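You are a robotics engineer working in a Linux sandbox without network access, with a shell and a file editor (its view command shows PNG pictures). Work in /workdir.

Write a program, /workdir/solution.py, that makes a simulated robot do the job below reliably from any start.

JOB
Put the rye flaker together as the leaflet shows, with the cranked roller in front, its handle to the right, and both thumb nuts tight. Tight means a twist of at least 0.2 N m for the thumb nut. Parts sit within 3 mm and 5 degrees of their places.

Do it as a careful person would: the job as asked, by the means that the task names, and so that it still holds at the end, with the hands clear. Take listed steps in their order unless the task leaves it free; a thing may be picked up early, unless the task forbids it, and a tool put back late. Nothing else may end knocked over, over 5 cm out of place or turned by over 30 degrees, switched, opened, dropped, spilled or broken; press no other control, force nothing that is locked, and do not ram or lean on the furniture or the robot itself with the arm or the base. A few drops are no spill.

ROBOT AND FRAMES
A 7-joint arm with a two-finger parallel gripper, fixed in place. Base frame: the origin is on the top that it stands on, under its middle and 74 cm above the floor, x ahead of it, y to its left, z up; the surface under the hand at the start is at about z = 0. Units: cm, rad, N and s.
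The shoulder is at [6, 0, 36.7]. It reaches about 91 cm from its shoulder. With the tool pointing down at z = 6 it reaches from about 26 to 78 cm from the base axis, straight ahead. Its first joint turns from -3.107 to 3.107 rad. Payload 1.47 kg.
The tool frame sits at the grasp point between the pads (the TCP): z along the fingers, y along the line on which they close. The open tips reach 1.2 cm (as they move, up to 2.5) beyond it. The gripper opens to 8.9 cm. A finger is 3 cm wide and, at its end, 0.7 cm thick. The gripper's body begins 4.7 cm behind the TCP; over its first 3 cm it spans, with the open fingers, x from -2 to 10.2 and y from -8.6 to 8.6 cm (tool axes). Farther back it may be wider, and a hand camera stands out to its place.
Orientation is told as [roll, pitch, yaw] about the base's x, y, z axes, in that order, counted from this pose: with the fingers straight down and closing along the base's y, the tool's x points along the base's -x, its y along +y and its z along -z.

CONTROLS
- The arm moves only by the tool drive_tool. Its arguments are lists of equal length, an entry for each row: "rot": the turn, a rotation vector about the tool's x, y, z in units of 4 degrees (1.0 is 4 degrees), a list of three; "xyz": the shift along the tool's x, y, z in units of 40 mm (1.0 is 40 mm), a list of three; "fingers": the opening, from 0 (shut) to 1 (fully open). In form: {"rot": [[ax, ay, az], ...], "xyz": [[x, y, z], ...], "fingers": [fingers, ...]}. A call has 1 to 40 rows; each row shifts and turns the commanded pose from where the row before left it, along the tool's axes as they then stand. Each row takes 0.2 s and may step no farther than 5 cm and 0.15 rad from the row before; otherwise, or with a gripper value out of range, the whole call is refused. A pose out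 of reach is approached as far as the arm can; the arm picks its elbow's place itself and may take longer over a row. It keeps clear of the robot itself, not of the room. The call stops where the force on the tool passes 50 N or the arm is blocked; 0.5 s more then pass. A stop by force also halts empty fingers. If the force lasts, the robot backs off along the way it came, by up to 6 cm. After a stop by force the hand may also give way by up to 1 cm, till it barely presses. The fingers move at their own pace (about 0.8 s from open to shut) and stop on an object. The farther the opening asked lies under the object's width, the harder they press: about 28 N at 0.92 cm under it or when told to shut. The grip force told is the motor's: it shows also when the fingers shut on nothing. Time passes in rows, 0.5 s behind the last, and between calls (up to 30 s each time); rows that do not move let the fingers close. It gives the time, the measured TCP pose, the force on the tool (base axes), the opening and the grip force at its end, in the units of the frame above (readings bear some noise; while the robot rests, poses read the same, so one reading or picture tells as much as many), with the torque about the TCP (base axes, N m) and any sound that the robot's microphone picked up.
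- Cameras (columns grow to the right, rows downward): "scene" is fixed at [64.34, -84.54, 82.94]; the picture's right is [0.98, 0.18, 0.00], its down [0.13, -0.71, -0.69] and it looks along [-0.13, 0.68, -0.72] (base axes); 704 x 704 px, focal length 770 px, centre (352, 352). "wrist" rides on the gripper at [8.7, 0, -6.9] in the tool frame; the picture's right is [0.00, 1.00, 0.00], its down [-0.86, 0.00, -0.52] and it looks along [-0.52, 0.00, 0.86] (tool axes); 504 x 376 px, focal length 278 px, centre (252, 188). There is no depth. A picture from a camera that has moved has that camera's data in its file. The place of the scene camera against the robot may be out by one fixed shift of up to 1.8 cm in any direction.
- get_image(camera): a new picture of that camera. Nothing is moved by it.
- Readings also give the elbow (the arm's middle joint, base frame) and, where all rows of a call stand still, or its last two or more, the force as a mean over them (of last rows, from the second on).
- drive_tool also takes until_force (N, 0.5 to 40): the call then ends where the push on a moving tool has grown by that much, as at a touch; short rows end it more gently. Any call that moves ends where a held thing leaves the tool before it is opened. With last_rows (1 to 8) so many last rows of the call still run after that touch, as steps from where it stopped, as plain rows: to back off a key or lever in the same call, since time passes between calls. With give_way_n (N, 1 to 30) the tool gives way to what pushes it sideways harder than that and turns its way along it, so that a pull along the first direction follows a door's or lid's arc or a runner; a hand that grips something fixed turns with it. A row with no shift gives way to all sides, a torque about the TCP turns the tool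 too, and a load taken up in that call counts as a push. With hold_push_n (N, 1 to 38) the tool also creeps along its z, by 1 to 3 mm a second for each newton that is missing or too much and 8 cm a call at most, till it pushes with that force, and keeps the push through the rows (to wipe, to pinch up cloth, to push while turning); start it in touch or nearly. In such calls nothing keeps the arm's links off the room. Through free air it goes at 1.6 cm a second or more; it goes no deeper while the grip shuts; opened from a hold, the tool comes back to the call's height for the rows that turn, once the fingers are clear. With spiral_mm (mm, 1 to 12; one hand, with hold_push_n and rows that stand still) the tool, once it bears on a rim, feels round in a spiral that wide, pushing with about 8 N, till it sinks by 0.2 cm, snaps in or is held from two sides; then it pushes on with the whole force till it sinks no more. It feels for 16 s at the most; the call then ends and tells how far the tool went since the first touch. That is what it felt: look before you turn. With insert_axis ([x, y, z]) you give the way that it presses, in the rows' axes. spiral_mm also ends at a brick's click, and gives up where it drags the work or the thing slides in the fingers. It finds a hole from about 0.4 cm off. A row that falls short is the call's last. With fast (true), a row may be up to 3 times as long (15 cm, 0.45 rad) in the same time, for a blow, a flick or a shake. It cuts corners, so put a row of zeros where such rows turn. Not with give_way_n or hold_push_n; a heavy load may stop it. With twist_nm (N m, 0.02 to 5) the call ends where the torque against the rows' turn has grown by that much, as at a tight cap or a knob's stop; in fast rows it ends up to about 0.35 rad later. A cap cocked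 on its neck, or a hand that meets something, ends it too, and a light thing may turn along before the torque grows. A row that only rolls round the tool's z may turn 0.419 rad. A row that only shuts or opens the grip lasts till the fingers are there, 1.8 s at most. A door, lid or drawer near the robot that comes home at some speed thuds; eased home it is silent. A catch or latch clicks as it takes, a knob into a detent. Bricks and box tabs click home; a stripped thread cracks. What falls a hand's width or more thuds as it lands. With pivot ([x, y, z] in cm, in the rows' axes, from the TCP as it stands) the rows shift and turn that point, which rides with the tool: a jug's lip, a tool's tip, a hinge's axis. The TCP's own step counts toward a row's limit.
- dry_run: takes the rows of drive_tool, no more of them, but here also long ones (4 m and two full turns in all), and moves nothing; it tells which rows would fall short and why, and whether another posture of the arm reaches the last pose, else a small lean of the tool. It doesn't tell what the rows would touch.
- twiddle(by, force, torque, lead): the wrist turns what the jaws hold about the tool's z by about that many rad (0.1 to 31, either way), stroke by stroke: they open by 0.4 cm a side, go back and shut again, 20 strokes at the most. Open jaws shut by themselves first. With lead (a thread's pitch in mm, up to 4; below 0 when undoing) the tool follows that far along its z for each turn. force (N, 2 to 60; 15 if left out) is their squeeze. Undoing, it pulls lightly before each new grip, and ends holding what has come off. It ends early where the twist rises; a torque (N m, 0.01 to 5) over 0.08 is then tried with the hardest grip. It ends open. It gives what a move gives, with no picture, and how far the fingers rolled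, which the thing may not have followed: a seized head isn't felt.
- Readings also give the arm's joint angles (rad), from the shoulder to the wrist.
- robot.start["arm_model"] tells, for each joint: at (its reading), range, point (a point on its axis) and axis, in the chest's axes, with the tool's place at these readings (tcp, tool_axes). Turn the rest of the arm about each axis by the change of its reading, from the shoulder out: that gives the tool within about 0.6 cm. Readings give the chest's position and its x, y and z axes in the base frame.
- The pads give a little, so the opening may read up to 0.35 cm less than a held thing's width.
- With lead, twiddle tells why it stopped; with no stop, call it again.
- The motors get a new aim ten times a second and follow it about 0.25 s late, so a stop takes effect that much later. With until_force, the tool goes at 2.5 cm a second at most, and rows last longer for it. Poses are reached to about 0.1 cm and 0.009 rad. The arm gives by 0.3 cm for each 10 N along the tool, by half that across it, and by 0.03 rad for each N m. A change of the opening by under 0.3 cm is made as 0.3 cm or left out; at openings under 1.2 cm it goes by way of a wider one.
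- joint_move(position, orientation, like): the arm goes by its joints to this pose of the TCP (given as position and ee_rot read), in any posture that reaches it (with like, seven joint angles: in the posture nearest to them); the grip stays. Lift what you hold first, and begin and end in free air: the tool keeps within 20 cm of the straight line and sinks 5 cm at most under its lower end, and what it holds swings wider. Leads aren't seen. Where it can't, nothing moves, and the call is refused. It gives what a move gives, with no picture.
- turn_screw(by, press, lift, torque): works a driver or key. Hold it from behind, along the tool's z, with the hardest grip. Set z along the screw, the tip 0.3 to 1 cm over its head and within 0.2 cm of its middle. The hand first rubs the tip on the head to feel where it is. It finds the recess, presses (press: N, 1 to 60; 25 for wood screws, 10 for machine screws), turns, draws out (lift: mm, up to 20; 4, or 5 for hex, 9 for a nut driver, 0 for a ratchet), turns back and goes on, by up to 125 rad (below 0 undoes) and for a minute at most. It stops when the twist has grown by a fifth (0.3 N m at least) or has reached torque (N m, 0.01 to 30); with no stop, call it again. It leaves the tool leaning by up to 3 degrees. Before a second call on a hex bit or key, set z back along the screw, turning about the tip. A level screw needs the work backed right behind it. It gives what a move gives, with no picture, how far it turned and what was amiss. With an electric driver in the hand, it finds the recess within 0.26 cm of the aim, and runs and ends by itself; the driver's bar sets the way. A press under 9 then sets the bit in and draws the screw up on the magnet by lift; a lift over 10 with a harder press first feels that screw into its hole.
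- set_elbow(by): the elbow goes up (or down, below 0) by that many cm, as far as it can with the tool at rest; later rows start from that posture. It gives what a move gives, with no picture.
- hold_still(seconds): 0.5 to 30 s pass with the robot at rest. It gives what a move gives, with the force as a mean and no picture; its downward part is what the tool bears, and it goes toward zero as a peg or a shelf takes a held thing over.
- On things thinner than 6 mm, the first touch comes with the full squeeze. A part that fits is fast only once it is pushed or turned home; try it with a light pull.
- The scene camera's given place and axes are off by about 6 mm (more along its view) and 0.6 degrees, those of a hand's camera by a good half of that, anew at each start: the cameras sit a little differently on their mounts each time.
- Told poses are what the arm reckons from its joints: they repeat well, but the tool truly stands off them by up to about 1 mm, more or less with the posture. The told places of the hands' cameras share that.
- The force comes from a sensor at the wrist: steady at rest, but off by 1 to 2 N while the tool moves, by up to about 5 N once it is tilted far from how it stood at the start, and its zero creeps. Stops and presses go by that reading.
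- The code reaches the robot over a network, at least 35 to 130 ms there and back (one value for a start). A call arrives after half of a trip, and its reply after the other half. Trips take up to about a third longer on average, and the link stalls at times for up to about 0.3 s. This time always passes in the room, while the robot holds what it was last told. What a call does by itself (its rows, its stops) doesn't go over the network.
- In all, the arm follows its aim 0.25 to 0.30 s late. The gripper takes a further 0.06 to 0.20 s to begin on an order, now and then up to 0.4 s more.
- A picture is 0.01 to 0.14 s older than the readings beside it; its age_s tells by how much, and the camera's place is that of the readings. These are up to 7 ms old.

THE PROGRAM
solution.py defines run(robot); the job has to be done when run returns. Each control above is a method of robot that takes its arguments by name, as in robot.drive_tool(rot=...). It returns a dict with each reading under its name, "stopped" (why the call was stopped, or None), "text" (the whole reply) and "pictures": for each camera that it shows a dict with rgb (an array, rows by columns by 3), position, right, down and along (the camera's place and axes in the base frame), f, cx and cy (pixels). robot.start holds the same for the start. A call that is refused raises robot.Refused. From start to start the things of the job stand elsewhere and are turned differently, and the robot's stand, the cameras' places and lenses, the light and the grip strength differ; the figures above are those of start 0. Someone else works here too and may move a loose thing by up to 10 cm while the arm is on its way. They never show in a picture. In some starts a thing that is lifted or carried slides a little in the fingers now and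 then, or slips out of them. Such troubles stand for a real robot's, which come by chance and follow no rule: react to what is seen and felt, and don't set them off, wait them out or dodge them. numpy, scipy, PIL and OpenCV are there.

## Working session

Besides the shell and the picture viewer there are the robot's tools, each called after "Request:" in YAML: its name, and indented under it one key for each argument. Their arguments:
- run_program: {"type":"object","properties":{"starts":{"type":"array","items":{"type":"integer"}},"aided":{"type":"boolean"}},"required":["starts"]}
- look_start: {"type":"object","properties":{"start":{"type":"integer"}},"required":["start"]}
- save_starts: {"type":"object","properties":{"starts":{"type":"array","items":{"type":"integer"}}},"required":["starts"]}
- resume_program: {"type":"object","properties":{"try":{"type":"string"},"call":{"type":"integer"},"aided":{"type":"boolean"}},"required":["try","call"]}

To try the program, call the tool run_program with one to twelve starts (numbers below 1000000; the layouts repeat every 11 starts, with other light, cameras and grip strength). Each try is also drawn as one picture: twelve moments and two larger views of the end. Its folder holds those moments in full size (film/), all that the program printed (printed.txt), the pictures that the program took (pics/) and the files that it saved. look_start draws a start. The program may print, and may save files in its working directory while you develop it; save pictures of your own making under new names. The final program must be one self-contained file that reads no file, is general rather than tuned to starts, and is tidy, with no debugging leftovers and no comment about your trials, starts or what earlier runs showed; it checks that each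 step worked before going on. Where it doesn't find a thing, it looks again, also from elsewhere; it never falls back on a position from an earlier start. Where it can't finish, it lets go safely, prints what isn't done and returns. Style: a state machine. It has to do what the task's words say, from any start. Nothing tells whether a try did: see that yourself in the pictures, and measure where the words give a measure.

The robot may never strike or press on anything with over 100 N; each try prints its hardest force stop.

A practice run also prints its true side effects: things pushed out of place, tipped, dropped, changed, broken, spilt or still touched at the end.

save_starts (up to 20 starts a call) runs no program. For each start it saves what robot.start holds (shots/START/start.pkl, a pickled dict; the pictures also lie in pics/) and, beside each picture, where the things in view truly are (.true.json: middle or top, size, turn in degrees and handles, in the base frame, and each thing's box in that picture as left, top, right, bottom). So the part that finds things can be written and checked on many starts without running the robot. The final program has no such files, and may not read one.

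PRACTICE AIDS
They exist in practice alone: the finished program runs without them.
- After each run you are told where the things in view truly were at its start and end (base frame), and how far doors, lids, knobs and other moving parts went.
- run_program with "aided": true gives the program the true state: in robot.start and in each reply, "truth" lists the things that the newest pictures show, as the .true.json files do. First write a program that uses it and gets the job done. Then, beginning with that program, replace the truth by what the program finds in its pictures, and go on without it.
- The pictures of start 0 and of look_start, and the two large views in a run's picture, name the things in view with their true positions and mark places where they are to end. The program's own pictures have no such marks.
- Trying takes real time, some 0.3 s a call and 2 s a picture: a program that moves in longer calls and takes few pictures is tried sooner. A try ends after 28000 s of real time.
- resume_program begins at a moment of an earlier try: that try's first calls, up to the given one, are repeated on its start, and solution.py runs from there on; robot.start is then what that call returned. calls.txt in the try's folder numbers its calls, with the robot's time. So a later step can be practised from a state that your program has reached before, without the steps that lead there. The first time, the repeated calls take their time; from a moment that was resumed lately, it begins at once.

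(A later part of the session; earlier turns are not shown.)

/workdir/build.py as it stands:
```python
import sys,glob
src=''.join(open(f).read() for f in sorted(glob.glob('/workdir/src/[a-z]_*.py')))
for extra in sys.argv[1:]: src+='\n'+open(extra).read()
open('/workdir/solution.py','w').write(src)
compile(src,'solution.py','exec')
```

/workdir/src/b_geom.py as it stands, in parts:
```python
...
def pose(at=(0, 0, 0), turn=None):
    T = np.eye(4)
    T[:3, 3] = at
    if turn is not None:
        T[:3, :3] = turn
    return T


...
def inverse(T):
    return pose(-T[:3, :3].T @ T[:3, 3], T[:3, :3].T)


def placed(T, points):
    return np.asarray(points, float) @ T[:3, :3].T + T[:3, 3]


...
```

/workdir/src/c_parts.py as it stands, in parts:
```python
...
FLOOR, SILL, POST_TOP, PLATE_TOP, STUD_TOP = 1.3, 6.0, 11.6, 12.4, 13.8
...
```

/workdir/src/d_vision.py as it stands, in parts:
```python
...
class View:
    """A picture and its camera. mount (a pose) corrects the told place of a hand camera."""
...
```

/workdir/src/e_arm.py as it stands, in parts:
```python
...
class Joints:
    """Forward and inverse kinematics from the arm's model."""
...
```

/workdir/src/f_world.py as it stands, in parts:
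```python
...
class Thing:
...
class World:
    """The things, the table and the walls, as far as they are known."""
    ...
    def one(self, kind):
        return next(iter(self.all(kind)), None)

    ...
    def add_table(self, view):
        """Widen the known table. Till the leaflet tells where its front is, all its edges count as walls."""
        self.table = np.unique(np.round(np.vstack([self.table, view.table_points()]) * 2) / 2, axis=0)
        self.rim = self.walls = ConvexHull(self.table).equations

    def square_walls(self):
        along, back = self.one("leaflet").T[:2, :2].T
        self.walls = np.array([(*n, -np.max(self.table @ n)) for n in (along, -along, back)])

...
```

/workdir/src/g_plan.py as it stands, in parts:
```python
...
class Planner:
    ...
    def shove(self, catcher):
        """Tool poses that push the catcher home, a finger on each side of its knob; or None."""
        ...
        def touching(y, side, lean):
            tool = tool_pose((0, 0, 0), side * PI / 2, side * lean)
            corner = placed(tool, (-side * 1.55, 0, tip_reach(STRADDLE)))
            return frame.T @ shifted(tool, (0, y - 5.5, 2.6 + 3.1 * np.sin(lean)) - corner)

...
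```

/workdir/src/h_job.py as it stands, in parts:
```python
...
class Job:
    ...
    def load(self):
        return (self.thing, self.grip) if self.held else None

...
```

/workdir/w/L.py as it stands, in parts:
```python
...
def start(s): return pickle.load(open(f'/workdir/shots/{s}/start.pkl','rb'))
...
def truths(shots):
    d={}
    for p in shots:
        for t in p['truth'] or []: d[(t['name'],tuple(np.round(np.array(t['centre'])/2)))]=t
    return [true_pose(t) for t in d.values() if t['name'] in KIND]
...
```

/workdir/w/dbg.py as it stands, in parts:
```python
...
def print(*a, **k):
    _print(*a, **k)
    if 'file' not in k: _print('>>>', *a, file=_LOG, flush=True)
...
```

```bash
cd /workdir && cat src/h_job.py; cat w/dbg.py; cat w/L.py; cat w/t9.py
```

```text
# ---------------------------------------------------------------- the job

class Trouble(Exception):
    """A step has gone wrong."""


IN_HAND = (0.3, 0.04, 0.1, 0.005, 0.04, 0.005)
SLIPPED = (1.0, 0.04, 1.0, 0.01, 0.3, 0.01)
IN_SLOT = (0.3, 0.05, 0.02, 0.001, 0.001, 0.005)
LOOSE = ("plate", "catcher", "hopper", "bearing", "keeper", "nut")


def blanket(height):
    """Stands for all that is not known yet, up to this height."""
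    return Shape([box(200.0, 200.0, (-1.0, height))], step=500.0), np.eye(4)


def closest_turn(kind, T, like):
    """Of the poses in which the thing looks as at T, the one nearest to another."""
    return min((T @ spin(2, 2 * PI * k / TURNS[kind]) for k in range(TURNS[kind])), key=lambda U: gap(U, like)[1])


class Job:
    """The state machine. Each state is a method that returns the next state."""

    def __init__(self, robot):
        self.robot, self.arm = robot, Arm(robot)
        self.world = World(self.arm.joints)
        self.planner = Planner(self.world)
        self.mount = np.eye(4)
        self.views = []  # the pictures of the latest survey
        self.seated = {}  # the thing in each finished step's seat
        self.step = self.thing = self.grip = self.path = None
        self.parking = self.held = False
        self.failures = collections.Counter()

    def run(self):
        state = self.survey
        while state:
            try:
                state = state()
            except Trouble as trouble:
                print("trouble:", trouble)
                state = self.recover

    # ------------------------------------------------------------ moving and looking

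    @property
    def frame(self):
        return self.world.one("frame")

    @property
    def load(self):
        return (self.thing, self.grip) if self.held else None

    def check_load(self):
        if self.held and (self.arm.let_go or abs(self.arm.width - self.grip.width) > 0.6):
            self.held = False
            self.forget(self.thing)
            raise Trouble(f"the {self.thing.kind} has left the fingers")

    def line(self, T, **options):
        there = gap(self.arm.aim, T) < (1e-3, 1e-3) or self.arm.line(T, **options)
        self.check_load()
        if not there:
            raise Trouble("a straight move fell short")

    def travel(self, goal, detour=True):
        """Go to a pose over all that stands between."""
        arm, planner = self.arm, self.planner
        route = planner.route(arm.tool, arm.q, goal, arm.width, self.load)
        if route is None:
            bearing = (arm.joints.bearing(goal[:3, 3]) + arm.joints.bearing(arm.tool[:3, 3])) / 2
            if not detour:
                planner.barred.append(goal)
                raise Trouble("no free way")
            self.travel(tool_pose(arm.joints.shoulder + (44 * np.cos(bearing), 44 * np.sin(bearing), 0), bearing + PI), False)
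            return self.travel(goal, False)
        start, q_start, end, q_end = route
        self.line(start)
        pieces = int(abs(q_end[0] - q_start[0]) / 1.2) + 1
        for k, q in enumerate(np.linspace(q_start, q_end, pieces + 1)[1:], 1):
            there = arm.swing(end if k == pieces else arm.joints.forward(q)[0], q)
            self.check_load()
            if not there:
                planner.barred.append(goal)
                raise Trouble("the arm would not swing there")
        self.line(goal, settle=1)

    def look(self):
        view = View(self.robot.get_image(camera="wrist")["pictures"]["wrist"], self.mount)
        self.arm.aim = view.told @ inverse(HAND_CAMERA)
        view.blockers = [(finger_shape(self.arm.width), self.arm.aim), (STAND, np.eye(4))]
        return view

    def look_at(self, target, distance, **options):
        """A list with a picture of the target, or an empty one if the camera can't get there."""
        for T in itertools.islice(self.planner.viewpoints(target, distance, **options), 3):
            try:
                self.travel(T, detour=False)
            except Trouble:
                continue
            return [self.look()]
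        return []

    def scan(self, rings):
        """Take pictures of the table from high up, along rings round the arm."""
        self.arm.grip(FULL_OPEN)
        targets = [(6.0 + radius * np.cos(a), radius * np.sin(a), 0) for radius, spacing, first in rings
                   for a in np.arange(first - 2.8, 2.8, spacing)]
        while seen := [target for target in targets if self.world.inside_rim(target) > 2]:
            target = min(seen, key=lambda t: np.linalg.norm(t - self.arm.tool[:3, 3]))
            targets.remove(target)
            for view in self.look_at(np.array(target), 46.0):
                self.views.append(view)
                self.world.add_table(view)

    # ------------------------------------------------------------ finding and measuring

    def forget(self, thing):
        self.world.things = [t for t in self.world.things if thing not in (t, t.carrier)]

    def missing(self):
        wanted = collections.Counter(step.kind for step in STEPS)
        return list((wanted - collections.Counter(thing.kind for thing in self.world.things)).elements())

    def spot(self, kind, views, cells):
        T, score = Search(kind, views, self.world.shapes()).among(cells)
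        if score > LIKELY:
            self.world.things.append(Thing(kind, T))
        return score > LIKELY

    def spot_leaflet(self):
        """It stands on the largest patch where the table's top is never seen."""
        cells = self.world.cells()
        covered = self.world.covered(cells) * (np.linalg.norm(cells, axis=1) > 35)
        search, best = Search("leaflet", self.views), (None, 0.5)
        for _ in range(3):
            patch = np.linalg.norm(cells - cells[covered.argmax()], axis=1) < 25
            middle = cells[patch & (covered >= 0.6 * covered.max())].mean(0)
            best = max(best, search.near(middle, pose((0, -8, 0))), key=lambda b: b[1])
            covered[patch] = 0
        if best[0] is not None:
            self.world.things.append(Thing("leaflet", best[0]))

    def spot_riders(self, carrier, views):
        """Which of its parts a carrier holds in which slot."""
        kinds, slots = CARRIED[carrier.kind]
        for kind in (kind for kind in kinds if kind in self.missing()):
            poses = [carrier.T @ pose(slot) @ spin(2, k * PI) for slot in slots for k in range(2 // TURNS[kind])]
            poses = [T for T in poses if all(gap(T, rider.T)[0] > 2 for rider in self.world.riders(carrier))]
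            fits = [fit(SHAPES[kind], T, views, self.world.shapes(), 0.4, IN_SLOT, T) for T in poses]
            T, score = max(fits, key=lambda f: f[1], default=(None, 0))
            if score > 0.35:
                self.world.things.append(Thing(kind, T, carrier))

    def spot_parts(self, views, cells):
        for kind, (kinds, _) in CARRIED.items():
            if set(kinds) & set(self.missing()) and (self.world.one(kind) or self.spot(kind, views, cells)):
                self.spot_riders(self.world.one(kind), views)
        for kind in LOOSE:
            while kind in self.missing() and self.spot(kind, views, cells):
                pass

    def measure(self, thing, views):
        """Bring a thing's pose up to date; False if it is not there."""
        world = self.world
        if thing.carrier:
            if not self.measure(thing.carrier, views):
                return False
            thing.T, score = fit(thing.shape, thing.T, views, world.shapes([thing]), 0.3, IN_SLOT, thing.T)
            return score > 0.4
        search = Search(thing.kind, views, world.shapes([thing]))
        lie = inverse(upright(*thing.at[:2], yaw_of(thing.T))) @ thing.T
        T, score = max(search.settle(thing.T, 0.5), search.near(thing.at * (1, 1, 0), lie), key=lambda f: f[1])
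        if score < SURE:
            T, score = max((T, score), search.among(world.cells(thing.at, 13.0), lie), key=lambda f: f[1])
        if score > LIKELY:
            world.move(thing, closest_turn(thing.kind, T, thing.T))
        return score > LIKELY

    def measure_frame(self, views):
        others = self.world.shapes([self.frame])
        if self.held:
            self.thing.T = self.arm.aim @ self.grip.hold
            others = self.world.shapes([self.frame])
        T, score = fit(self.frame.shape, self.frame.T, views, others, 0.35)
        if score < 0.45:
            raise Trouble("the frame is not where it was")
        self.world.move(self.frame, T)

    def measure_hold(self, view):
        """How the part sits between the fingers."""
        tool, shape, others = self.arm.aim, self.thing.shape, self.world.shapes([self.thing])
        T, score = fit(shape, tool @ self.grip.hold, [view], others, 0.3, IN_HAND, tool)
        U, slipped = fit(shape, tool @ self.grip.hold, [view], others, 0.9, SLIPPED, tool)
        if slipped > score + 0.06:
            T, score = U, slipped
        if score < 0.35:
            raise Trouble(f"the {self.thing.kind} is not in the fingers as it was")
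        self.thing.T, self.grip.hold = T, inverse(tool) @ T

    # ------------------------------------------------------------ the states

    def survey(self):
        """Look over the table for the leaflet and the frame."""
        arm, world = self.arm, self.world
        world.add_table(View(self.robot.start["pictures"]["scene"]))
        world.clutter = [blanket(28.0)]
        cells = world.cells(radius=55.0)
        unsafe = np.maximum(18 - world.inside_rim(cells), 0) + np.maximum(38 - np.hypot(cells[:, 0] - 6, cells[:, 1]), 0)
        start = cells[np.argmin(np.linalg.norm(cells - arm.aim[:3, 3], axis=1) + 5 * unsafe)]
        for x, y in (arm.aim[:2, 3], start[:2]):
            arm.line(pose((x, y, 36.0), arm.aim[:3, :3]))
        for rings in SCANS:
            self.scan(rings)
            if not world.one("leaflet"):
                self.spot_leaflet()
            if world.one("leaflet") and (self.frame or self.spot("frame", self.views, world.cells())):
                world.square_walls()
                world.clutter = [blanket(11.0)]
                return self.calibrate
        print("the leaflet and the frame were not both found")
        return self.give_up

    def calibrate(self):
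        """See the frame from all sides; that tells how the camera sits on the hand."""
        views = []
        for turn in (-2.4, -0.8, 0.8, 2.4):
            views += self.look_at(self.frame.at + 7 * UP, 22.0, turns=(turn, 0.8 * turn, 1.15 * turn), pitches=(0.0, 0.2))
        if len(views) < 3:
            raise Trouble("the frame could not be seen from all sides")
        for slack in (0.9, 0.3):
            self.frame.T, score = fit(self.frame.shape, self.frame.T, views, slack=slack, calibrate=True)
        if score < 0.65:
            raise Trouble("the frame does not look as it should")
        self.views += views
        return self.gather

    def gather(self):
        """Find the parts in the pictures; take more of them while a part is missing."""
        world = self.world
        self.spot_parts(self.views, world.cells())
        for rings in SCANS[1:]:
            if self.missing():
                self.scan(rings)
                world.square_walls()
                self.spot_parts(self.views, world.cells())
        world.clutter = []
        return self.choose

    def choose(self):
        """Take up the leaflet's next step."""
        self.step = next((step for step in STEPS if step not in self.seated), None)
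        return self.plan if self.step else self.finish

    def plan(self):
        """Choose a part and a grip; a part may first have to go to a better place."""
        move = self.planner.move_for(self.step)
        if move is None:
            print(f"no way to bring the {self.step.kind} to its seat")
            return self.give_up
        self.thing, self.grip, self.parking = move
        return self.reach

    def reach(self):
        """Go over the part and look at it once more: it may have been moved."""
        thing, grip = self.thing, self.grip
        self.arm.grip(grip.opening)
        self.travel(backed(grip.tool(thing.T), APPROACH))
        before = thing.T
        if not self.measure(thing, [self.look()]):
            self.forget(thing)
            raise Trouble(f"the {thing.kind} is not where it was")
        far, angle = gap(before, thing.T)
        if far > 1.5 or angle > 0.3 or not np.isfinite(self.planner.pick_cost(thing, thing.T, grip)):
            return self.plan
        return self.take

    def take(self):
        arm, thing, grip = self.arm, self.thing, self.grip
        tool = grip.tool(thing.T)
        self.line(backed(tool, 4.5))
        if arm.feel(tool, 5.0):
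            raise Trouble(f"the fingers met something on the way to the {thing.kind}")
        arm.grip(grip.width - 1.2)
        arm.rest(2)
        if not -0.5 < arm.width - grip.width < 0.3:
            raise Trouble(f"the fingers missed the {thing.kind}")
        self.held, thing.carrier = True, None
        self.line(shifted(tool, 4 * UP), speed=8.0)
        return self.park if self.parking else self.carry

    def park(self):
        """Set the part down on a free place."""
        thing, grip = self.thing, self.grip
        seating = self.planner.seating(thing, self.step) if thing.kind == self.step.kind else ()
        T = self.planner.parking(thing, grip, seating)
        if T is None:
            raise Trouble(f"no place to set the {thing.kind} down")
        self.travel(grip.tool(shifted(T, 5 * UP)))
        self.measure_hold(self.look())
        self.line(grip.tool(shifted(T, 1.0 * UP)))
        self.arm.feel(grip.tool(shifted(T, -0.4 * UP)), 3.0, speed=1.2)
        thing.T = T
        self.let_go()
        return self.plan

    def let_go(self):
        self.check_load()
        self.held = False
        self.arm.grip(self.grip.loose)
        self.arm.rest(1)
        self.line(shifted(self.arm.aim, APPROACH * UP), speed=10.0, settle=1)

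    def carry(self):
        """Bring the part over its seat."""
        self.path = self.planner.way_in(self.thing, self.step, self.grip)[1]
        if self.path is None:
            self.parking = True
            return self.park
        self.travel(self.grip.tool(self.frame.T @ self.path[0]))
        return self.align

    def held_at(self, T):
        """The tool's pose that has the held part at T, in the frame's axes."""
        return self.grip.tool(self.frame.T @ T)

    def align(self):
        """Measure the part and the frame in one picture, from high up and again just over the guides."""
        gate = shifted(self.path[1], (self.step.entry + 0.7) * UP)
        for _ in range(2):
            view = self.look()
            self.measure_hold(view)
            self.measure_frame([view])
            self.line(self.held_at(gate), speed=8.0, settle=2)
            gate = shifted(gate, -0.4 * UP)
        return {"catcher": self.slide, "nut": self.screw}.get(self.step.kind, self.insert)

    def height_left(self, T):
        return (self.arm.tool[:3, 3] - self.held_at(T)[:3, 3])[2]

    def insert(self):
        seat = self.path[-1]
        touched = self.arm.feel(self.held_at(shifted(seat, -0.4 * UP)), 6.0)
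        self.check_load()
        if not touched or abs(self.height_left(seat)) > 0.3:
            raise Trouble(f"the {self.thing.kind} stopped {self.height_left(seat):.2f} cm over its seat")
        return self.release

    def slide(self):
        """Lower the catcher before its rails and slide it in as far as the hand can go."""
        arm, (_, start, stop) = self.arm, self.path
        arm.feel(self.held_at(shifted(start, -0.4 * UP)), 3.0, speed=1.5)
        if self.height_left(start) > 0.3:
            raise Trouble("the catcher did not come down on the base")
        lift = (self.height_left(start) + 0.1) * UP
        if arm.feel(self.held_at(shifted(stop, lift)), 7.0):
            raise Trouble("the catcher does not go between its rails")
        self.thing.T, self.thing.carrier = self.frame.T @ shifted(stop, -0.1 * UP), self.frame
        self.let_go()
        return self.push

    def push(self):
        """Push the catcher home."""
        tools = self.planner.shove(self.thing)
        if tools is None:
            raise Trouble("no room to push the catcher")
        above, start, end, away = tools
        self.arm.grip(STRADDLE)
        self.travel(above)
        self.line(start, speed=8.0)
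        self.arm.feel(end, 4.0, speed=2.0)
        self.line(away, speed=10.0, settle=1)
        self.thing.T = self.frame.T @ pose(self.step.seat)
        return self.check

    def screw(self):
        arm, seat = self.arm, self.path[-1]
        arm.feel(self.held_at(seat), 3.0, speed=1.0)
        print("nut touched", self.height_left(seat))
        return None

    def release(self):
        self.thing.T, self.thing.carrier = self.frame.T @ self.path[-1], self.frame
        self.let_go()
        return self.check

    def check(self):
        """See that the part sits in its seat."""
        thing, view = self.thing, self.look()
        self.measure_frame([view])
        T, score = fit(thing.shape, thing.T, [view], self.world.shapes([thing]), 0.3, (0.2, 0.2, 0.2, 0.02, 0.02, 0.02))
        far, angle = gap(T, thing.T)
        print(f"{thing.kind}: {far:.2f} cm and {np.degrees(angle):.1f} degrees off its seat, score {score:.2f}")
        self.seated[self.step] = thing
        return self.choose

    def recover(self):
        return self.give_up

    def finish(self):
        print("the flaker is together")
        return None

    def give_up(self):
        print("not done:", ", ".join(step.kind for step in STEPS if step not in self.seated))
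        return None


# Rings of pictures: radius, spacing and offset. The later ones fill the gaps of the first.
SCANS = (((30, 0.7, 0.0), (66, 0.42, 0.0)), ((48, 0.6, 0.3), (80, 0.35, 0.2)), ((20, 0.8, 0.4), (58, 0.4, 0.1)))


def run(robot):
    Job(robot).run()
import pickle, time, sys
np.set_printoptions(precision=2, suppress=True, linewidth=200)
_LOG = open('log.txt', 'w')
def log(*a): print(*a, file=_LOG, flush=True)
_print = print
def print(*a, **k):
    _print(*a, **k)
    if 'file' not in k: _print('>>>', *a, file=_LOG, flush=True)
_shots = []
class Spy:
    def __init__(s, r): s.r = r; s.start = r.start; s.Refused = r.Refused; s.n = 0; s.job = None
    def __getattr__(s, name):
        def f(**k):
            try: o = getattr(s.r, name)(**k)
            except s.r.Refused as e:
                s.n += 1; log(s.n, name, 'REFUSED', e); raise
            s.n += 1
            if name == 'get_image':
                p = dict(o['pictures'][k['camera']]); j = s.job
                p.update(tag='%d %s' % (s.n, j.state), cam=k['camera'], truth=o.get('truth'), width=j.arm.width, n=s.n, state=j.state, mount=j.mount,
                         things=[(t.kind, t.T.copy()) for t in j.world.things], held=j.held and (j.thing.kind, j.grip.hold.copy()))
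                _shots.append(p); log(s.n, 'picture', len(_shots) - 1)
            elif 'position' in o:
                opt = {a: b for a, b in k.items() if a not in ('rot', 'xyz', 'fingers', 'position', 'orientation', 'like')}
                log(s.n, name[:5], len(k.get('xyz', [])), opt or '', 't', o['time'], np.array(o['position']), 'F', np.array(o['ft_force']), 'w', o['width'], o['grasp_force'],
                    'q', np.round(o['joint angles'], 1) if name == 'joint_move' else '', (o['stopped'] or '')[:90], {a: b for a, b in o.items() if a not in KEYS} or '')
                if name == 'twiddle' or 'spiral_mm' in k: log('   TEXT', o['text'].replace('\n', ' | '))
            return o
        return f
KEYS = ('stopped', 'text', 'time', 'position', 'ee_rot', 'ft_force', 'ft_torque', 'width', 'grasp_force', 'joint angles', 'elbow', 'chest position', 'chest axes', 'pictures', 'truth', 'mean force')
def _wrap(name):
    f = getattr(Job, name)
    def g(self):
        self.state = name; t0 = time.process_time()
        log('==', name, self.step and self.step.kind, self.thing and self.thing.kind)
        try: return f(self)
        finally:
            if time.process_time() - t0 > 3: log('   cpu', round(time.process_time() - t0, 1))
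            if name == 'gather': log('   ', ' | '.join('%s %s %d' % (t.kind, t.at[:2], np.degrees(yaw_of(t.T))) for t in self.world.things), 'missing', self.missing())
            if name == 'plan' and self.grip: log('    grip pitch %d w %.1f cost %.2f park %s at %s' % (np.degrees(self.grip.pitch), self.grip.width, self.grip.cost, self.parking, self.thing.at))
            if name == 'calibrate': log('    mount', self.mount[:3, 3], np.degrees(turn_vector(self.mount[:3, :3])))
    setattr(Job, name, g)
for _n in STATES if 'STATES' in globals() else 'survey calibrate gather choose plan reach take park carry align insert slide push screw release check recover find inspect finish give_up unseat'.split():
    if hasattr(Job, _n): _wrap(_n)
_fit = fit
_names = {id(v): k for k, v in SHAPES.items()}
def fit(shape, T, views, others=(), slack=0.6, play=ON_TABLE, about=None, calibrate=False):
    U, sc = _fit(shape, T, views, others, slack, play, about, calibrate)
    if sys._getframe(1).f_code.co_name not in ('settle', 'spot_riders', '<listcomp>'):
        A = T if about is None else about
        log('    fit', _names.get(id(shape)), 'score %.2f' % sc, 'd', A[:3, :3].T @ (U[:3, 3] - T[:3, 3]), 'r', np.degrees(A[:3, :3].T @ turn_vector(U[:3, :3] @ T[:3, :3].T)))
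    return U, sc
_among = Search.among
def among(self, cells, lie=np.eye(4)):
    T, sc = _among(self, cells, lie); log('    among', self.kind, '%.2f' % sc, T[:3, 3]); return T, sc
Search.among = among
_measure = Job.measure
def measure(self, thing, views):
    T = thing.T; ok = _measure(self, thing, views); log('    measure', thing.kind, ok, thing.at - T[:3, 3], round(np.degrees(gap(T, thing.T)[1]), 1)); return ok
Job.measure = measure
def run(robot):
    spy = Spy(robot); job = spy.job = Job(spy); job.state = ''
    try: job.run()
    finally:
        pickle.dump(_shots, open('shots.pkl', 'wb'))
        pickle.dump({k: v for k, v in robot.start.items()}, open('start.pkl', 'wb'))
import os; os.environ['OPENBLAS_NUM_THREADS']='1'
import sys,glob,pickle,json,time; sys.path.insert(0,'/workdir/w')
from vw import load, mont
for f in sorted(glob.glob('/workdir/src/[a-z]_*.py')): exec(compile(open(f).read(),f,'exec'))
np.set_printoptions(precision=2,suppress=True,linewidth=170)
exec('def draw'+open('/workdir/w/dims.py').read().split('def draw')[1].split('def fitdims')[0])
def start(s): return pickle.load(open(f'/workdir/shots/{s}/start.pkl','rb'))
KIND={'flaker frame':'frame','enamel catcher':'catcher','bronze bearing':'bearing','black keeper':'keeper','green panel':'panel','cranked roller':'cranked roller','plain roller':'plain roller','top plate':'plate','copper hopper':'hopper','thumb nut':'nut','panel holder':'holder','roller rest':'rest','leaflet':'leaflet'}
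def true_pose(t):
    k=KIND.get(t['name']); 
    if k is None: return None,None
    c=np.array(t['centre'],float); T=upright(c[0],c[1],np.radians(t['yaw']),t['foot_top_z'][0])
    if k=='frame': T=T@pose((0,2.25,0))
    if k=='catcher': T=T@pose((0,1,0))
    if k=='leaflet': T=T@pose((0,-9.65,0))
    if 'roller' in k: T[:3,3]=t['handles'][0]
    return k,T
def truths(shots):
    d={}
    for p in shots:
        for t in p['truth'] or []: d[(t['name'],tuple(np.round(np.array(t['centre'])/2)))]=t
    return [true_pose(t) for t in d.values() if t['name'] in KIND]
def topview(items,F,ext=28,k=10,label=''):
    im=np.full((2*ext*k,2*ext*k,3),255,np.uint8); B=inverse(F)
    for g in range(-25,26,5):
        c=int((ext+g)*k); cv2.line(im,(c,0),(c,2*ext*k),(225,225,225)); cv2.line(im,(0,c),(2*ext*k,c),(225,225,225))
    for shape,T in items:
        for so in shape.solids:
            P=placed(B@T,so.corners)[:,:2]*(1,-1)
            cv2.polylines(im,[cv2.convexHull(((P+ext)*k).astype(np.int32))],True,(150,60,0),1)
    r=placed(B,(6,0,0))[:2]*(1,-1); cv2.line(im,(ext*k,ext*k),tuple(((r+ext)*k).astype(int)),(0,0,255))
    cv2.putText(im,label,(5,20),0,.7,(0,0,0),2); return im
exec(open('/workdir/w/L.py').read())
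for s in map(int,sys.argv[1:]):
    sh=load('007_start%d/'%s); tr=truths(sh); J=Joints(start(s)); W=World(J); P=Planner(W)
    for p in sh:
        if p['tag']!='scene0': W.add_table(View(p))
    W.things=[Thing(k,T) for k,T in tr]; W.square_walls(); F=W.one('frame')
    for t in W.things:
        if 'roller' in t.kind: t.carrier=W.one('rest')
        if t.kind=='panel': t.carrier=W.one('holder')
    print('\n',s,end=' ')
    for step in STEPS:
        t0=time.time()
        for rep in range(4):
            r=P.move_for(step)
            if not r or not r[2]: break
            t,g,_=r; print('(park %s p%.0f w%.1f)'%(t.kind[:4],np.degrees(g.pitch),g.width),end=' '); t.T=P.parking(t,g,P.seating(t,step) if t.kind==step.kind else ()); t.carrier=None
        if r and not r[2]:
            t,g,_=r; c,path=P.way_in(t,step,g)
            if step.kind=='catcher': t.T=F.T@path[-1]; print('shove',P.shove(t) is not None,end=' ')
            print('%s p%.0f w%.1f %s%.0fs |'%(step.kind[:4],np.degrees(g.pitch),g.width,'y%.1f,%.1f '%(path[1][1,3],path[2][1,3]) if step.kind=='catcher' else '',time.time()-t0),end=' ',flush=True)
        else: t=[t for t in W.all(step.kind) if t.carrier is not F][0]; print('%s FAIL %.0fs |'%(step.kind,time.time()-t0),end=' ',flush=True)
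        t.T=F.T@pose(step.seat); t.carrier=F
```

```bash
cd /workdir && cat src/d_vision.py; ls; ls runs w
```

```text
# ---------------------------------------------------------------- pictures and edge fitting

# Ranges of warmth, greenness and brightness, each against the table's.
PAINTS = {
    "table": ((-0.14, 0.12), (-0.05, 0.05), (-0.9, 0.6)),
    "black": ((0.1, 0.58), (-0.1, 0.05), (-9, -0.1)),
    "pale": ((0.22, 0.64), (-0.08, 0.04), (-0.5, 9)),
    "wood": ((0.65, 1.35), (-0.02, 0.11), (-1.0, 9)),
    "bronze": ((0.5, 9), (0.085, 0.4), (-9, 9)),
    "green": ((0.1, 0.75), (0.12, 9), (-9, 9)),
    "red": ((0.3, 9), (-9, -0.07), (-9, 9)),
    "blue": ((-9, 0.12), (-9, -0.035), (-9, 9)),
}


class View:
    """A picture and its camera. mount (a pose) corrects the told place of a hand camera."""

    def __init__(self, picture, mount=None, blockers=()):
        self.rgb = np.asarray(picture["rgb"], np.uint8)
        axes = np.array([picture["right"], picture["down"], picture["along"]], float).T
        self.told = pose(picture["position"], Rotation.from_matrix(axes).as_matrix())
        self.mount = np.eye(4) if mount is None else mount
        self.f = float(picture["f"])
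        self.centre = np.array([picture["cx"], picture["cy"]], float) - 0.5
        self.size = np.array(self.rgb.shape[1::-1])
        self.blockers = list(blockers)
        root = np.sqrt(self.rgb.astype(np.float32) / 255)
        grey = root.mean(2, keepdims=True)
        colour = cv2.GaussianBlur(root - grey, (0, 0), 0.8)
        self.tones = cv2.GaussianBlur(grey, (0, 0), 0.5)[..., None] + 2.0 * colour

    @property
    def camera(self):
        return self.told @ self.mount

    @property
    def eye(self):
        return self.camera[:3, 3]

    def colours(self):
        logs = np.log(cv2.GaussianBlur(self.rgb.astype(np.float32), (0, 0), 0.7) + 8)
        colours = logs @ np.float32([[1, -1 / 2, 1 / 3], [0, 1, 1 / 3], [-1, -1 / 2, 1 / 3]])
        warmth = colours[..., 0]
        return colours - np.median(colours[warmth < np.percentile(warmth, 5) + 0.1], axis=0)

    def paint(self, name):
        low, high = np.array(PAINTS[name]).T
        return cv2.inRange(self.colours, low, high) > 0

    def table_points(self):
        """Places where the table's top shows."""
        patches = ndimage.label(ndimage.binary_opening(self.paint("table"), iterations=3))[0]
        large = np.bincount(patches.ravel()) > 1500
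        large[0] = False
        return self.on_level(np.argwhere(large[patches][::4, ::4])[:, ::-1] * 4, 0)[:, :2]

    def uncovered(self, others):
        """The pixels that show neither the hand nor the others."""
        mask = np.zeros(self.rgb.shape[:2], np.uint8)
        for shape, T in self.blockers + list(others):
            for solid in shape.solids:
                corners = placed(T, solid.corners)
                if np.any((corners - self.eye) @ self.camera[:3, 2] > 1):
                    outline = cv2.convexHull(np.clip(self.project(corners), -1e4, 1e4).astype(np.int32))
                    cv2.fillConvexPoly(mask, outline, 1)
        mask[[0, -1]] = mask[:, [0, -1]] = 1
        return cv2.dilate(mask, np.ones((5, 5))) == 0

    def project(self, points):
        q = placed(inverse(self.camera), points)
        return self.centre + self.f * q[..., :2] / np.maximum(q[..., 2:], 1e-3)

    def within(self, pixels, margin=0):
        return np.all((pixels >= margin) & (pixels <= self.size - 1 - margin), axis=-1)

    def rays(self, pixels):
        q = np.concatenate([(pixels - self.centre) / self.f, np.ones_like(pixels[..., :1])], -1)
        return q @ self.camera[:3, :3].T

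    def on_level(self, pixels, z):
        rays = self.rays(np.asarray(pixels, float))
        return self.eye + rays * (z - self.eye[2]) / np.minimum(rays[..., 2:], -1e-3)

    def sees(self, points, others=(), grown=0.15):
        """Which points are in the picture and hidden neither by the hand nor by the others."""
        seen = self.within(self.project(points), 4)
        for shape, T in self.blockers + list(others):
            back = inverse(T)
            eye, local = placed(back, self.eye), placed(back, points)
            way = local - eye
            t = np.clip(way @ (shape.middle - eye) / np.sum(way * way, 1), 0, 1)
            near = seen & (np.linalg.norm(eye + t[:, None] * way - shape.middle, axis=1) < shape.radius + 0.5)
            if near.any():
                seen[near] = shape.crossing(eye, local[near], grown) >= 1
        return seen


def pick(image, pixels):
    """The image's values at places between its pixels."""
    flat = pixels.reshape(-1, 2).astype(np.float32)
    count = len(flat)
    flat = np.vstack([flat, np.zeros((1024 - count % 1024, 2), np.float32)]).reshape(-1, 1024, 2)
    values = cv2.remap(image, flat, None, cv2.INTER_LINEAR, borderMode=cv2.BORDER_REPLICATE)
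    return values.reshape((-1,) + image.shape[2:])[:count].reshape(pixels.shape[:-1] + image.shape[2:])


def visible_edges(shape, T, view, others=()):
    """The edge points (in the shape's own axes) that the view shows, with their tangents."""
    eye = placed(inverse(T), view.eye)
    points, tangents = shape.edges(eye)
    way = points - eye
    far = np.linalg.norm(way, axis=1)
    keep = np.abs(np.sum(way * tangents, 1)) < 0.94 * far
    keep &= view.within(view.project(placed(T, points)), 4)
    keep[keep] = shape.crossing(eye, points[keep], -0.004) >= 1 - 0.01 / far[keep]
    keep[keep] = view.sees(placed(T, points[keep]), others)
    return points[keep], tangents[keep]


def find_edges(view, points, tangents, reach):
    """Look across the expected edges. Gives their normals, where they are found, and how clearly."""
    pixels = view.project(points)
    along = view.project(points + 0.01 * tangents) - pixels
    along /= np.linalg.norm(along, axis=1, keepdims=True) + 1e-9
    normals = along[:, ::-1] * (1, -1)
    steps = np.arange(-np.ceil(reach) - 1.5, np.ceil(reach) + 1.51, 0.5)
    grid = pixels[:, None] + steps[:, None] * normals[:, None]
    profile = sum(pick(view.tones, grid + k * along[:, None]) for k in (-1.2, 0, 1.2)) / 3
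    slope = np.linalg.norm(profile[:, 2:] - profile[:, :-2], axis=2)
    before, here, after, steps = slope[:, :-2], slope[:, 1:-1], slope[:, 2:], steps[2:-2]
    merit = np.sqrt(here) * ((here >= before) & (here > after)) * np.exp(-(steps / reach) ** 2)
    rows, best = np.arange(len(points)), merit.argmax(1)
    b, h, a = before[rows, best], here[rows, best], after[rows, best]
    offset = steps[best] + np.clip(0.25 * (b - a) / (b - 2 * h + a - 1e-9), -0.25, 0.25)
    clear = np.clip((h - 0.015) / 0.05, 0, 1) * (merit[rows, best] > 0)
    return normals, pixels + offset[:, None] * normals, clear


LIKELY, SURE = 0.58, 0.74  # scores of a search
ON_TABLE = (3.0, 3.0, 0.02, 0.001, 0.001, 0.5)
MOUNT_PLAY = (0.3, 0.3, 0.3, 0.005, 0.005, 0.005)


def nudged(T, twist):
    return T @ pose(twist[:3], turned(twist[3:]))


def fit(shape, T, views, others=(), slack=0.6, play=ON_TABLE, about=None, calibrate=False):
    """Move a shape till its edges lie on those in the pictures.

    slack: how far from their places the edges are looked for at first.
    play: how far it may be off along and about the axes of the pose `about` (upright if left out).
    With calibrate the camera's mount is fitted too. Gives the pose and the share of edges found.
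    """
    about = pose(T[:3, 3]) if about is None else about
    rest = inverse(about) @ T
    stiff = 1 / np.r_[play, MOUNT_PLAY if calibrate else np.full(6, 1e-6)] ** 2
    total, mount = np.zeros(12), views[0].mount
    start = mount.copy()
    for share in (1.0, 0.8, 0.55, 0.35, 0.2, 0.0):
        found = []
        for view in views:
            points, tangents = visible_edges(shape, T, view, others)
            if len(points):
                world = placed(T, points)
                reach = max(2.0, share * slack * view.f / np.linalg.norm(world.mean(0) - view.eye))
                found.append((view, points, reach) + find_edges(view, world, tangents @ T[:3, :3].T, reach))
        if not found:
            return T, 0.0
        for _ in range(3):
            H, g = np.diag(stiff), -stiff * total
            for view, points, reach, normals, targets, clear in found:
                world = placed(T, points)
                q = placed(inverse(view.camera), world)
                miss = np.sum(normals * (targets - view.project(world)), 1)
                pull = np.c_[normals, -np.sum(normals * q[:, :2], 1) / q[:, 2]] * view.f / q[:, 2:]
                own = pull @ view.camera[:3, :3].T @ about[:3, :3]
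                J = np.hstack([own, np.cross(placed(inverse(about), world), own), -pull, np.cross(pull, q)])
                weight = 0.25 * clear / (1 + (miss / max(0.6, 0.3 * reach)) ** 2)
                H += J.T @ (J * weight[:, None])
                g += J.T @ (weight * miss)
            total += np.linalg.solve(H, g)
            T = nudged(about, total[:6]) @ rest
            if calibrate:
                mount[:] = nudged(start, total[6:])
    return T, agreement(shape, T, views, others)


def agreement(shape, T, views, others=()):
    """The share of a shape's visible edges that the pictures show in their place."""
    hits = count = 0
    for view in views:
        points, tangents = visible_edges(shape, T, view, others)
        if len(points):
            world = placed(T, points)
            normals, targets, clear = find_edges(view, world, tangents @ T[:3, :3].T, 2.5)
            miss = np.sum(normals * (targets - view.project(world)), 1)
            hits += np.sum(clear * np.exp(-(miss / 1.3) ** 4))
            count += len(points)
    return hits / max(count, 30)


class Search:
    """Looks for a kind of thing in some views: first by its colour and outline, then by its edges."""

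    def __init__(self, kind, views, others=()):
        self.kind, self.shape, self.others = kind, SHAPES[kind], list(others)
        self.layers = {}
        for view in views:
            table = view.paint("table")
            own = 0.3 * ~table + 0.7 * view.paint(COLOURS[kind])
            mark = view.paint(MARKS[kind][0]) if kind in MARKS else table
            layers = np.dstack([np.ones_like(own), own, table, mark]) * view.uncovered(others)[..., None]
            self.layers[view] = layers.astype(np.float32)
        self.rim = 0.5 + 0.1 * self.shape.radius
        points = np.random.default_rng(0).uniform(self.shape.low - self.rim, self.shape.high + self.rim, (6000, 3))
        outside = self.shape.distance(points) / self.rim
        self.inner, self.outer = points[outside < 0][:60], points[(outside > 0.4) & (outside < 1)][:200]

    def best_views(self, T):
        """The few views that show most of a thing at this pose."""
        shown = {view: pick(layers, view.project(placed(T, self.inner)))[:, 0].mean() ** 2
                 / np.linalg.norm(view.eye - T[:3, 3]) for view, layers in self.layers.items()}
        return sorted(shown, key=shown.get)[-4:]

    def shares(self, views, points_for, shifts):
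        """For each shift, the shares of the points that show the thing's colour, the table and the mark."""
        total = np.full((len(shifts), 4), (4.0, 0, 0, 0))
        for view in views:
            total += pick(self.layers[view], view.project(points_for(view) + shifts[:, None])).sum(1)
        return (total[:, 1:] / total[:, :1]).T

    def match(self, views, T, shifts=np.zeros((1, 3))):
        """How well the thing's colour lies inside its outline and the table's round it."""
        def around(view):
            missed = np.isinf(self.shape.crossing(placed(inverse(T), view.eye), self.outer, 0.3 * self.rim))
            return placed(T, self.outer[missed])

        score = self.shares(views, lambda view: placed(T, self.inner), shifts)[0]
        score *= 0.3 + 0.7 * self.shares(views, around, shifts)[1]
        if self.kind in MARKS:
            spot = placed(T, circle(np.array(MARKS[self.kind][1]), UP, 0.4, 12)[0])
            score *= 0.65 + 0.5 * self.shares(views, lambda view: spot, shifts)[2]
        return score

    def settle(self, T, slack, play=ON_TABLE, about=None):
        """Fit the edges from this pose on; the score counts both edges and colour."""
        views = self.best_views(T)
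        T, edges = fit(self.shape, T, views, self.others, slack, play, about)
        return T, np.sqrt(edges * self.match(views, T)[0])

    def near(self, at, lie):
        """The best pose near a place, lying in this way, and its score."""
        steps = np.linspace(-1, 1, 11) * (0.5 + 0.45 * self.shape.radius)
        shifts = np.array([(x, y, 0) for x in steps for y in steps])
        turns = TURNS[self.kind] if lie[2, 2] > 0.9 else 1
        views, tried = self.best_views(pose(at) @ lie), []
        for yaw in np.arange(0, 2 * PI / turns, self.rim / self.shape.radius):
            T = upright(at[0], at[1], yaw) @ lie
            scores = self.match(views, T, shifts)
            tried.append((scores.max(), yaw, shifted(T, shifts[scores.argmax()])))
        tried.sort(key=lambda t: -t[0])
        best, yaws = (tried[0][2], 0.0), []
        for score, yaw, T in tried:
            fresh = all(abs(wrap((yaw - y) * turns)) / turns > 0.6 for y in yaws)
            if score > max(0.25, 0.7 * tried[0][0]) and fresh and len(yaws) < 4:
                yaws.append(yaw)
                best = max(best, self.settle(T, 0.8 * self.rim), key=lambda t: t[1])
        return best

    def among(self, cells, lie=np.eye(4)):
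        """The best pose at the cells that have most of the thing's colour, and its score."""
        cloud = np.array([placed(spin(2, 2.4 * k) @ lie, p) for k, p in enumerate(self.inner[:24])])
        votes = self.shares(self.layers, lambda view: cloud, cells)[0]
        best = (np.eye(4), 0.0)
        for _ in range(5):
            if best[1] > SURE or votes.max() < 0.3:
                break
            at = cells[votes.argmax()]
            best = max(best, self.near(at, lie), key=lambda t: t[1])
            votes[np.linalg.norm(cells - at, axis=1) < self.shape.radius] = 0
        return best
build.py
pics
runs
shots
solution.py
src
start0
w
runs:
002_start3
003_start3
004_start9
005_start4
005_start7
006_start0
007_start0
007_start1
007_start10
007_start2
007_start3
007_start4
007_start5
007_start6
007_start7
007_start8
007_start9

w:
L.py
a.png
b.png
ba0.py
c.png
d1.py
d2.py
d3.py
d4.py
dbg.py
dims.py
e1.py
e2.py
e3.py
e4.py
e5.py
m004.pkl
mont.py
o1
o2
t1.py
t10.py
t2.py
t3.py
t4.py
t5.py
t6.py
t7.py
t8.py
t9.py
vw.py
xlib.py
```

View /workdir/start0/pics/000_scene.png

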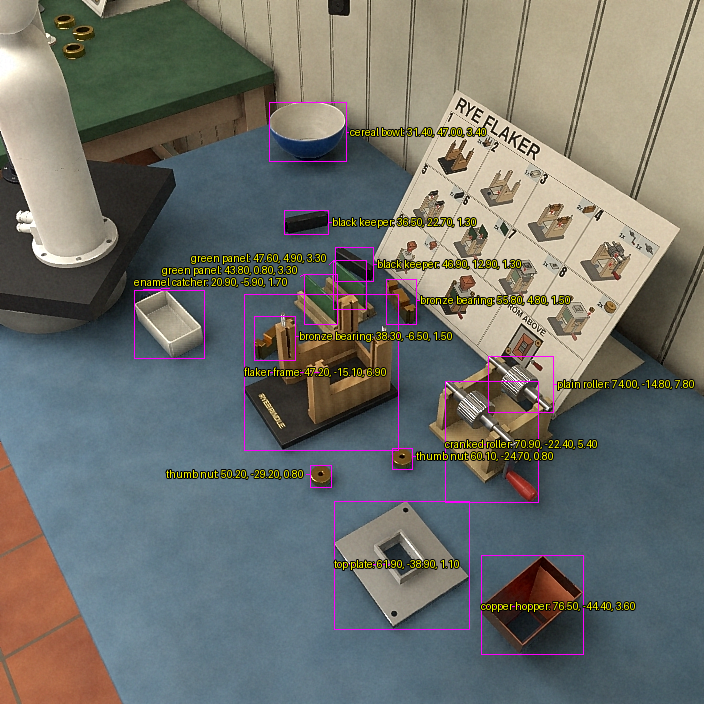

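```bash
cd /workdir && sed -i 's/tool = tool_pose((0, 0, 0), side \* PI \/ 2, side \* lean)/tool = tool_pose((0, 0, 0), side * PI \/ 2, -side * lean)/' src/g_plan.py && cat > w/t11.py <<'E'
exec(open('/workdir/w/L.py').read())
for s in map(int,sys.argv[1:]):
    sh=load('007_start%d/'%s); tr=truths(sh); J=Joints(start(s)); W=World(J); P=Planner(W)
    for p in sh:
        if p['tag']!='scene0': W.add_table(View(p))
    W.things=[Thing(k,T) for k,T in tr]; W.square_walls(); F=W.one('frame'); c=W.one('catcher')
    c.T=F.T@pose((0,-6,FLOOR)); r=P.shove(c)
    print(s, r is not None and [np.round(placed(inverse(F.T),T[:3,3]),1).tolist() for T in r], r and (inverse(F.T)@r[2])[:3,2])
E
python3 w/t11.py 0 1 2 3 4 5 6 7 8 9 10; python3 build.py w/dbg.py
```

```text
0 [[0.0, -14.4, 11.4], [0.0, -14.4, 5.4], [0.0, -7.7, 5.5], [0.0, -11.6, 13.6]] [-0.    0.43 -0.9 ]
1 [[0.0, -14.4, 11.4], [0.0, -14.4, 5.4], [0.0, -7.7, 5.5], [0.0, -11.6, 13.6]] [-0.    0.43 -0.9 ]
2 [[-0.0, -14.0, 11.3], [-0.0, -14.0, 5.3], [-0.0, -7.7, 5.5], [-0.0, -11.6, 13.6]] [-0.    0.43 -0.9 ]
3 [[0.0, -14.4, 11.4], [0.0, -14.4, 5.4], [0.0, -7.7, 5.5], [0.0, -11.6, 13.6]] [-0.    0.43 -0.9 ]
4 [[0.0, -14.0, 11.3], [0.0, -14.0, 5.3], [0.0, -7.7, 5.5], [0.0, -11.6, 13.6]] [-0.    0.43 -0.9 ]
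5 [[0.0, -14.0, 11.3], [0.0, -14.0, 5.3], [0.0, -7.7, 5.5], [0.0, -11.6, 13.6]] [-0.    0.43 -0.9 ]
6 [[0.0, -14.4, 11.4], [0.0, -14.4, 5.4], [0.0, -7.7, 5.5], [0.0, -11.6, 13.6]] [-0.    0.43 -0.9 ]
7 [[0.0, -14.4, 11.4], [0.0, -14.4, 5.4], [0.0, -7.7, 5.5], [0.0, -11.6, 13.6]] [-0.    0.43 -0.9 ]
8 [[0.0, -14.4, 11.4], [0.0, -14.4, 5.4], [0.0, -7.7, 5.5], [0.0, -11.6, 13.6]] [-0.    0.43 -0.9 ]
9 [[0.0, -14.4, 11.4], [0.0, -14.4, 5.4], [0.0, -7.7, 5.5], [0.0, -11.6, 13.6]] [-0.    0.43 -0.9 ]
10 [[-0.0, -14.4, 11.4], [-0.0, -14.4, 5.4], [0.0, -7.7, 5.5], [0.0, -11.6, 13.6]] [-0.    0.43 -0.9 ]
```

Request:
run_program:
  starts: [0]
  aided: true

```text
start 0: the program ran to its end; ended at 249 s after 154 calls; force stops 0; side effects: gk flaker tin is still touched; picture: runs/008_start0/film.png
truly, at the start (base frame, cm): flaker frame middle [47.2, -15.1, 6.9], turned -49.0 degrees; enamel catcher middle [20.9, -5.9, 1.7], turned -131.0 degrees; bronze bearing middle [38.3, -6.5, 1.5], turned 151.0 degrees; black keeper middle [36.5, 22.7, 1.3], turned -60.0 degrees; green panel middle [43.8, 0.8, 3.3], turned -43.0 degrees; bronze bearing middle [55.8, 4.8, 1.5], turned 35.0 degrees; black keeper middle [46.9, 12.9, 1.3], turned -124.0 degrees; green panel middle [47.6, 4.9, 3.3], turned -43.0 degrees; cranked roller middle [70.9, -22.4, 5.4], turned -43.0 degrees; plain roller middle [74.0, -14.8, 7.8], turned -43.0 degrees; top plate middle [61.9, -38.9, 1.1], turned 44.0 degrees; copper hopper middle [76.5, -44.4, 3.6], turned -41.0 degrees; thumb nut middle [50.2, -29.2, 0.8], turned -90.0 degrees; thumb nut middle [60.1, -24.7, 0.8], turned -52.0 degrees; cereal bowl middle [31.4, 47.0, 3.4], turned -45.0 degrees
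truly, at the end (base frame, cm): flaker frame middle [47.2, -15.1, 6.9], turned -49.0 degrees; enamel catcher middle [39.2, -22.3, 16.5], turned -49.0 degrees; bronze bearing middle [38.3, -6.5, 1.5], turned 151.0 degrees; black keeper middle [36.5, 22.7, 1.3], turned -60.0 degrees; green panel middle [43.8, 0.8, 3.3], turned -43.0 degrees; bronze bearing middle [55.8, 4.8, 1.5], turned 35.0 degrees; black keeper middle [46.9, 12.9, 1.3], turned -124.0 degrees; green panel middle [47.6, 4.9, 3.3], turned -43.0 degrees; cranked roller middle [70.9, -22.4, 5.4], turned -43.0 degrees; plain roller middle [74.0, -14.8, 7.8], turned -43.0 degrees; top plate middle [61.9, -38.9, 1.1], turned 44.0 degrees; copper hopper middle [76.5, -44.4, 3.6], turned -41.0 degrees; thumb nut middle [50.2, -29.2, 0.8], turned -90.0 degrees; thumb nut middle [60.1, -24.7, 0.8], turned -52.0 degrees; panel holder middle [45.7, 2.9, 1.1], turned -43.0 degrees; roller rest middle [71.3, -17.6, 4.0], turned -43.0 degrees
trouble: the frame is not where it was
not done: catcher, bearing, bearing, cranked roller, plain roller, keeper, keeper, panel, panel, plate, nut, nut, hopper
```

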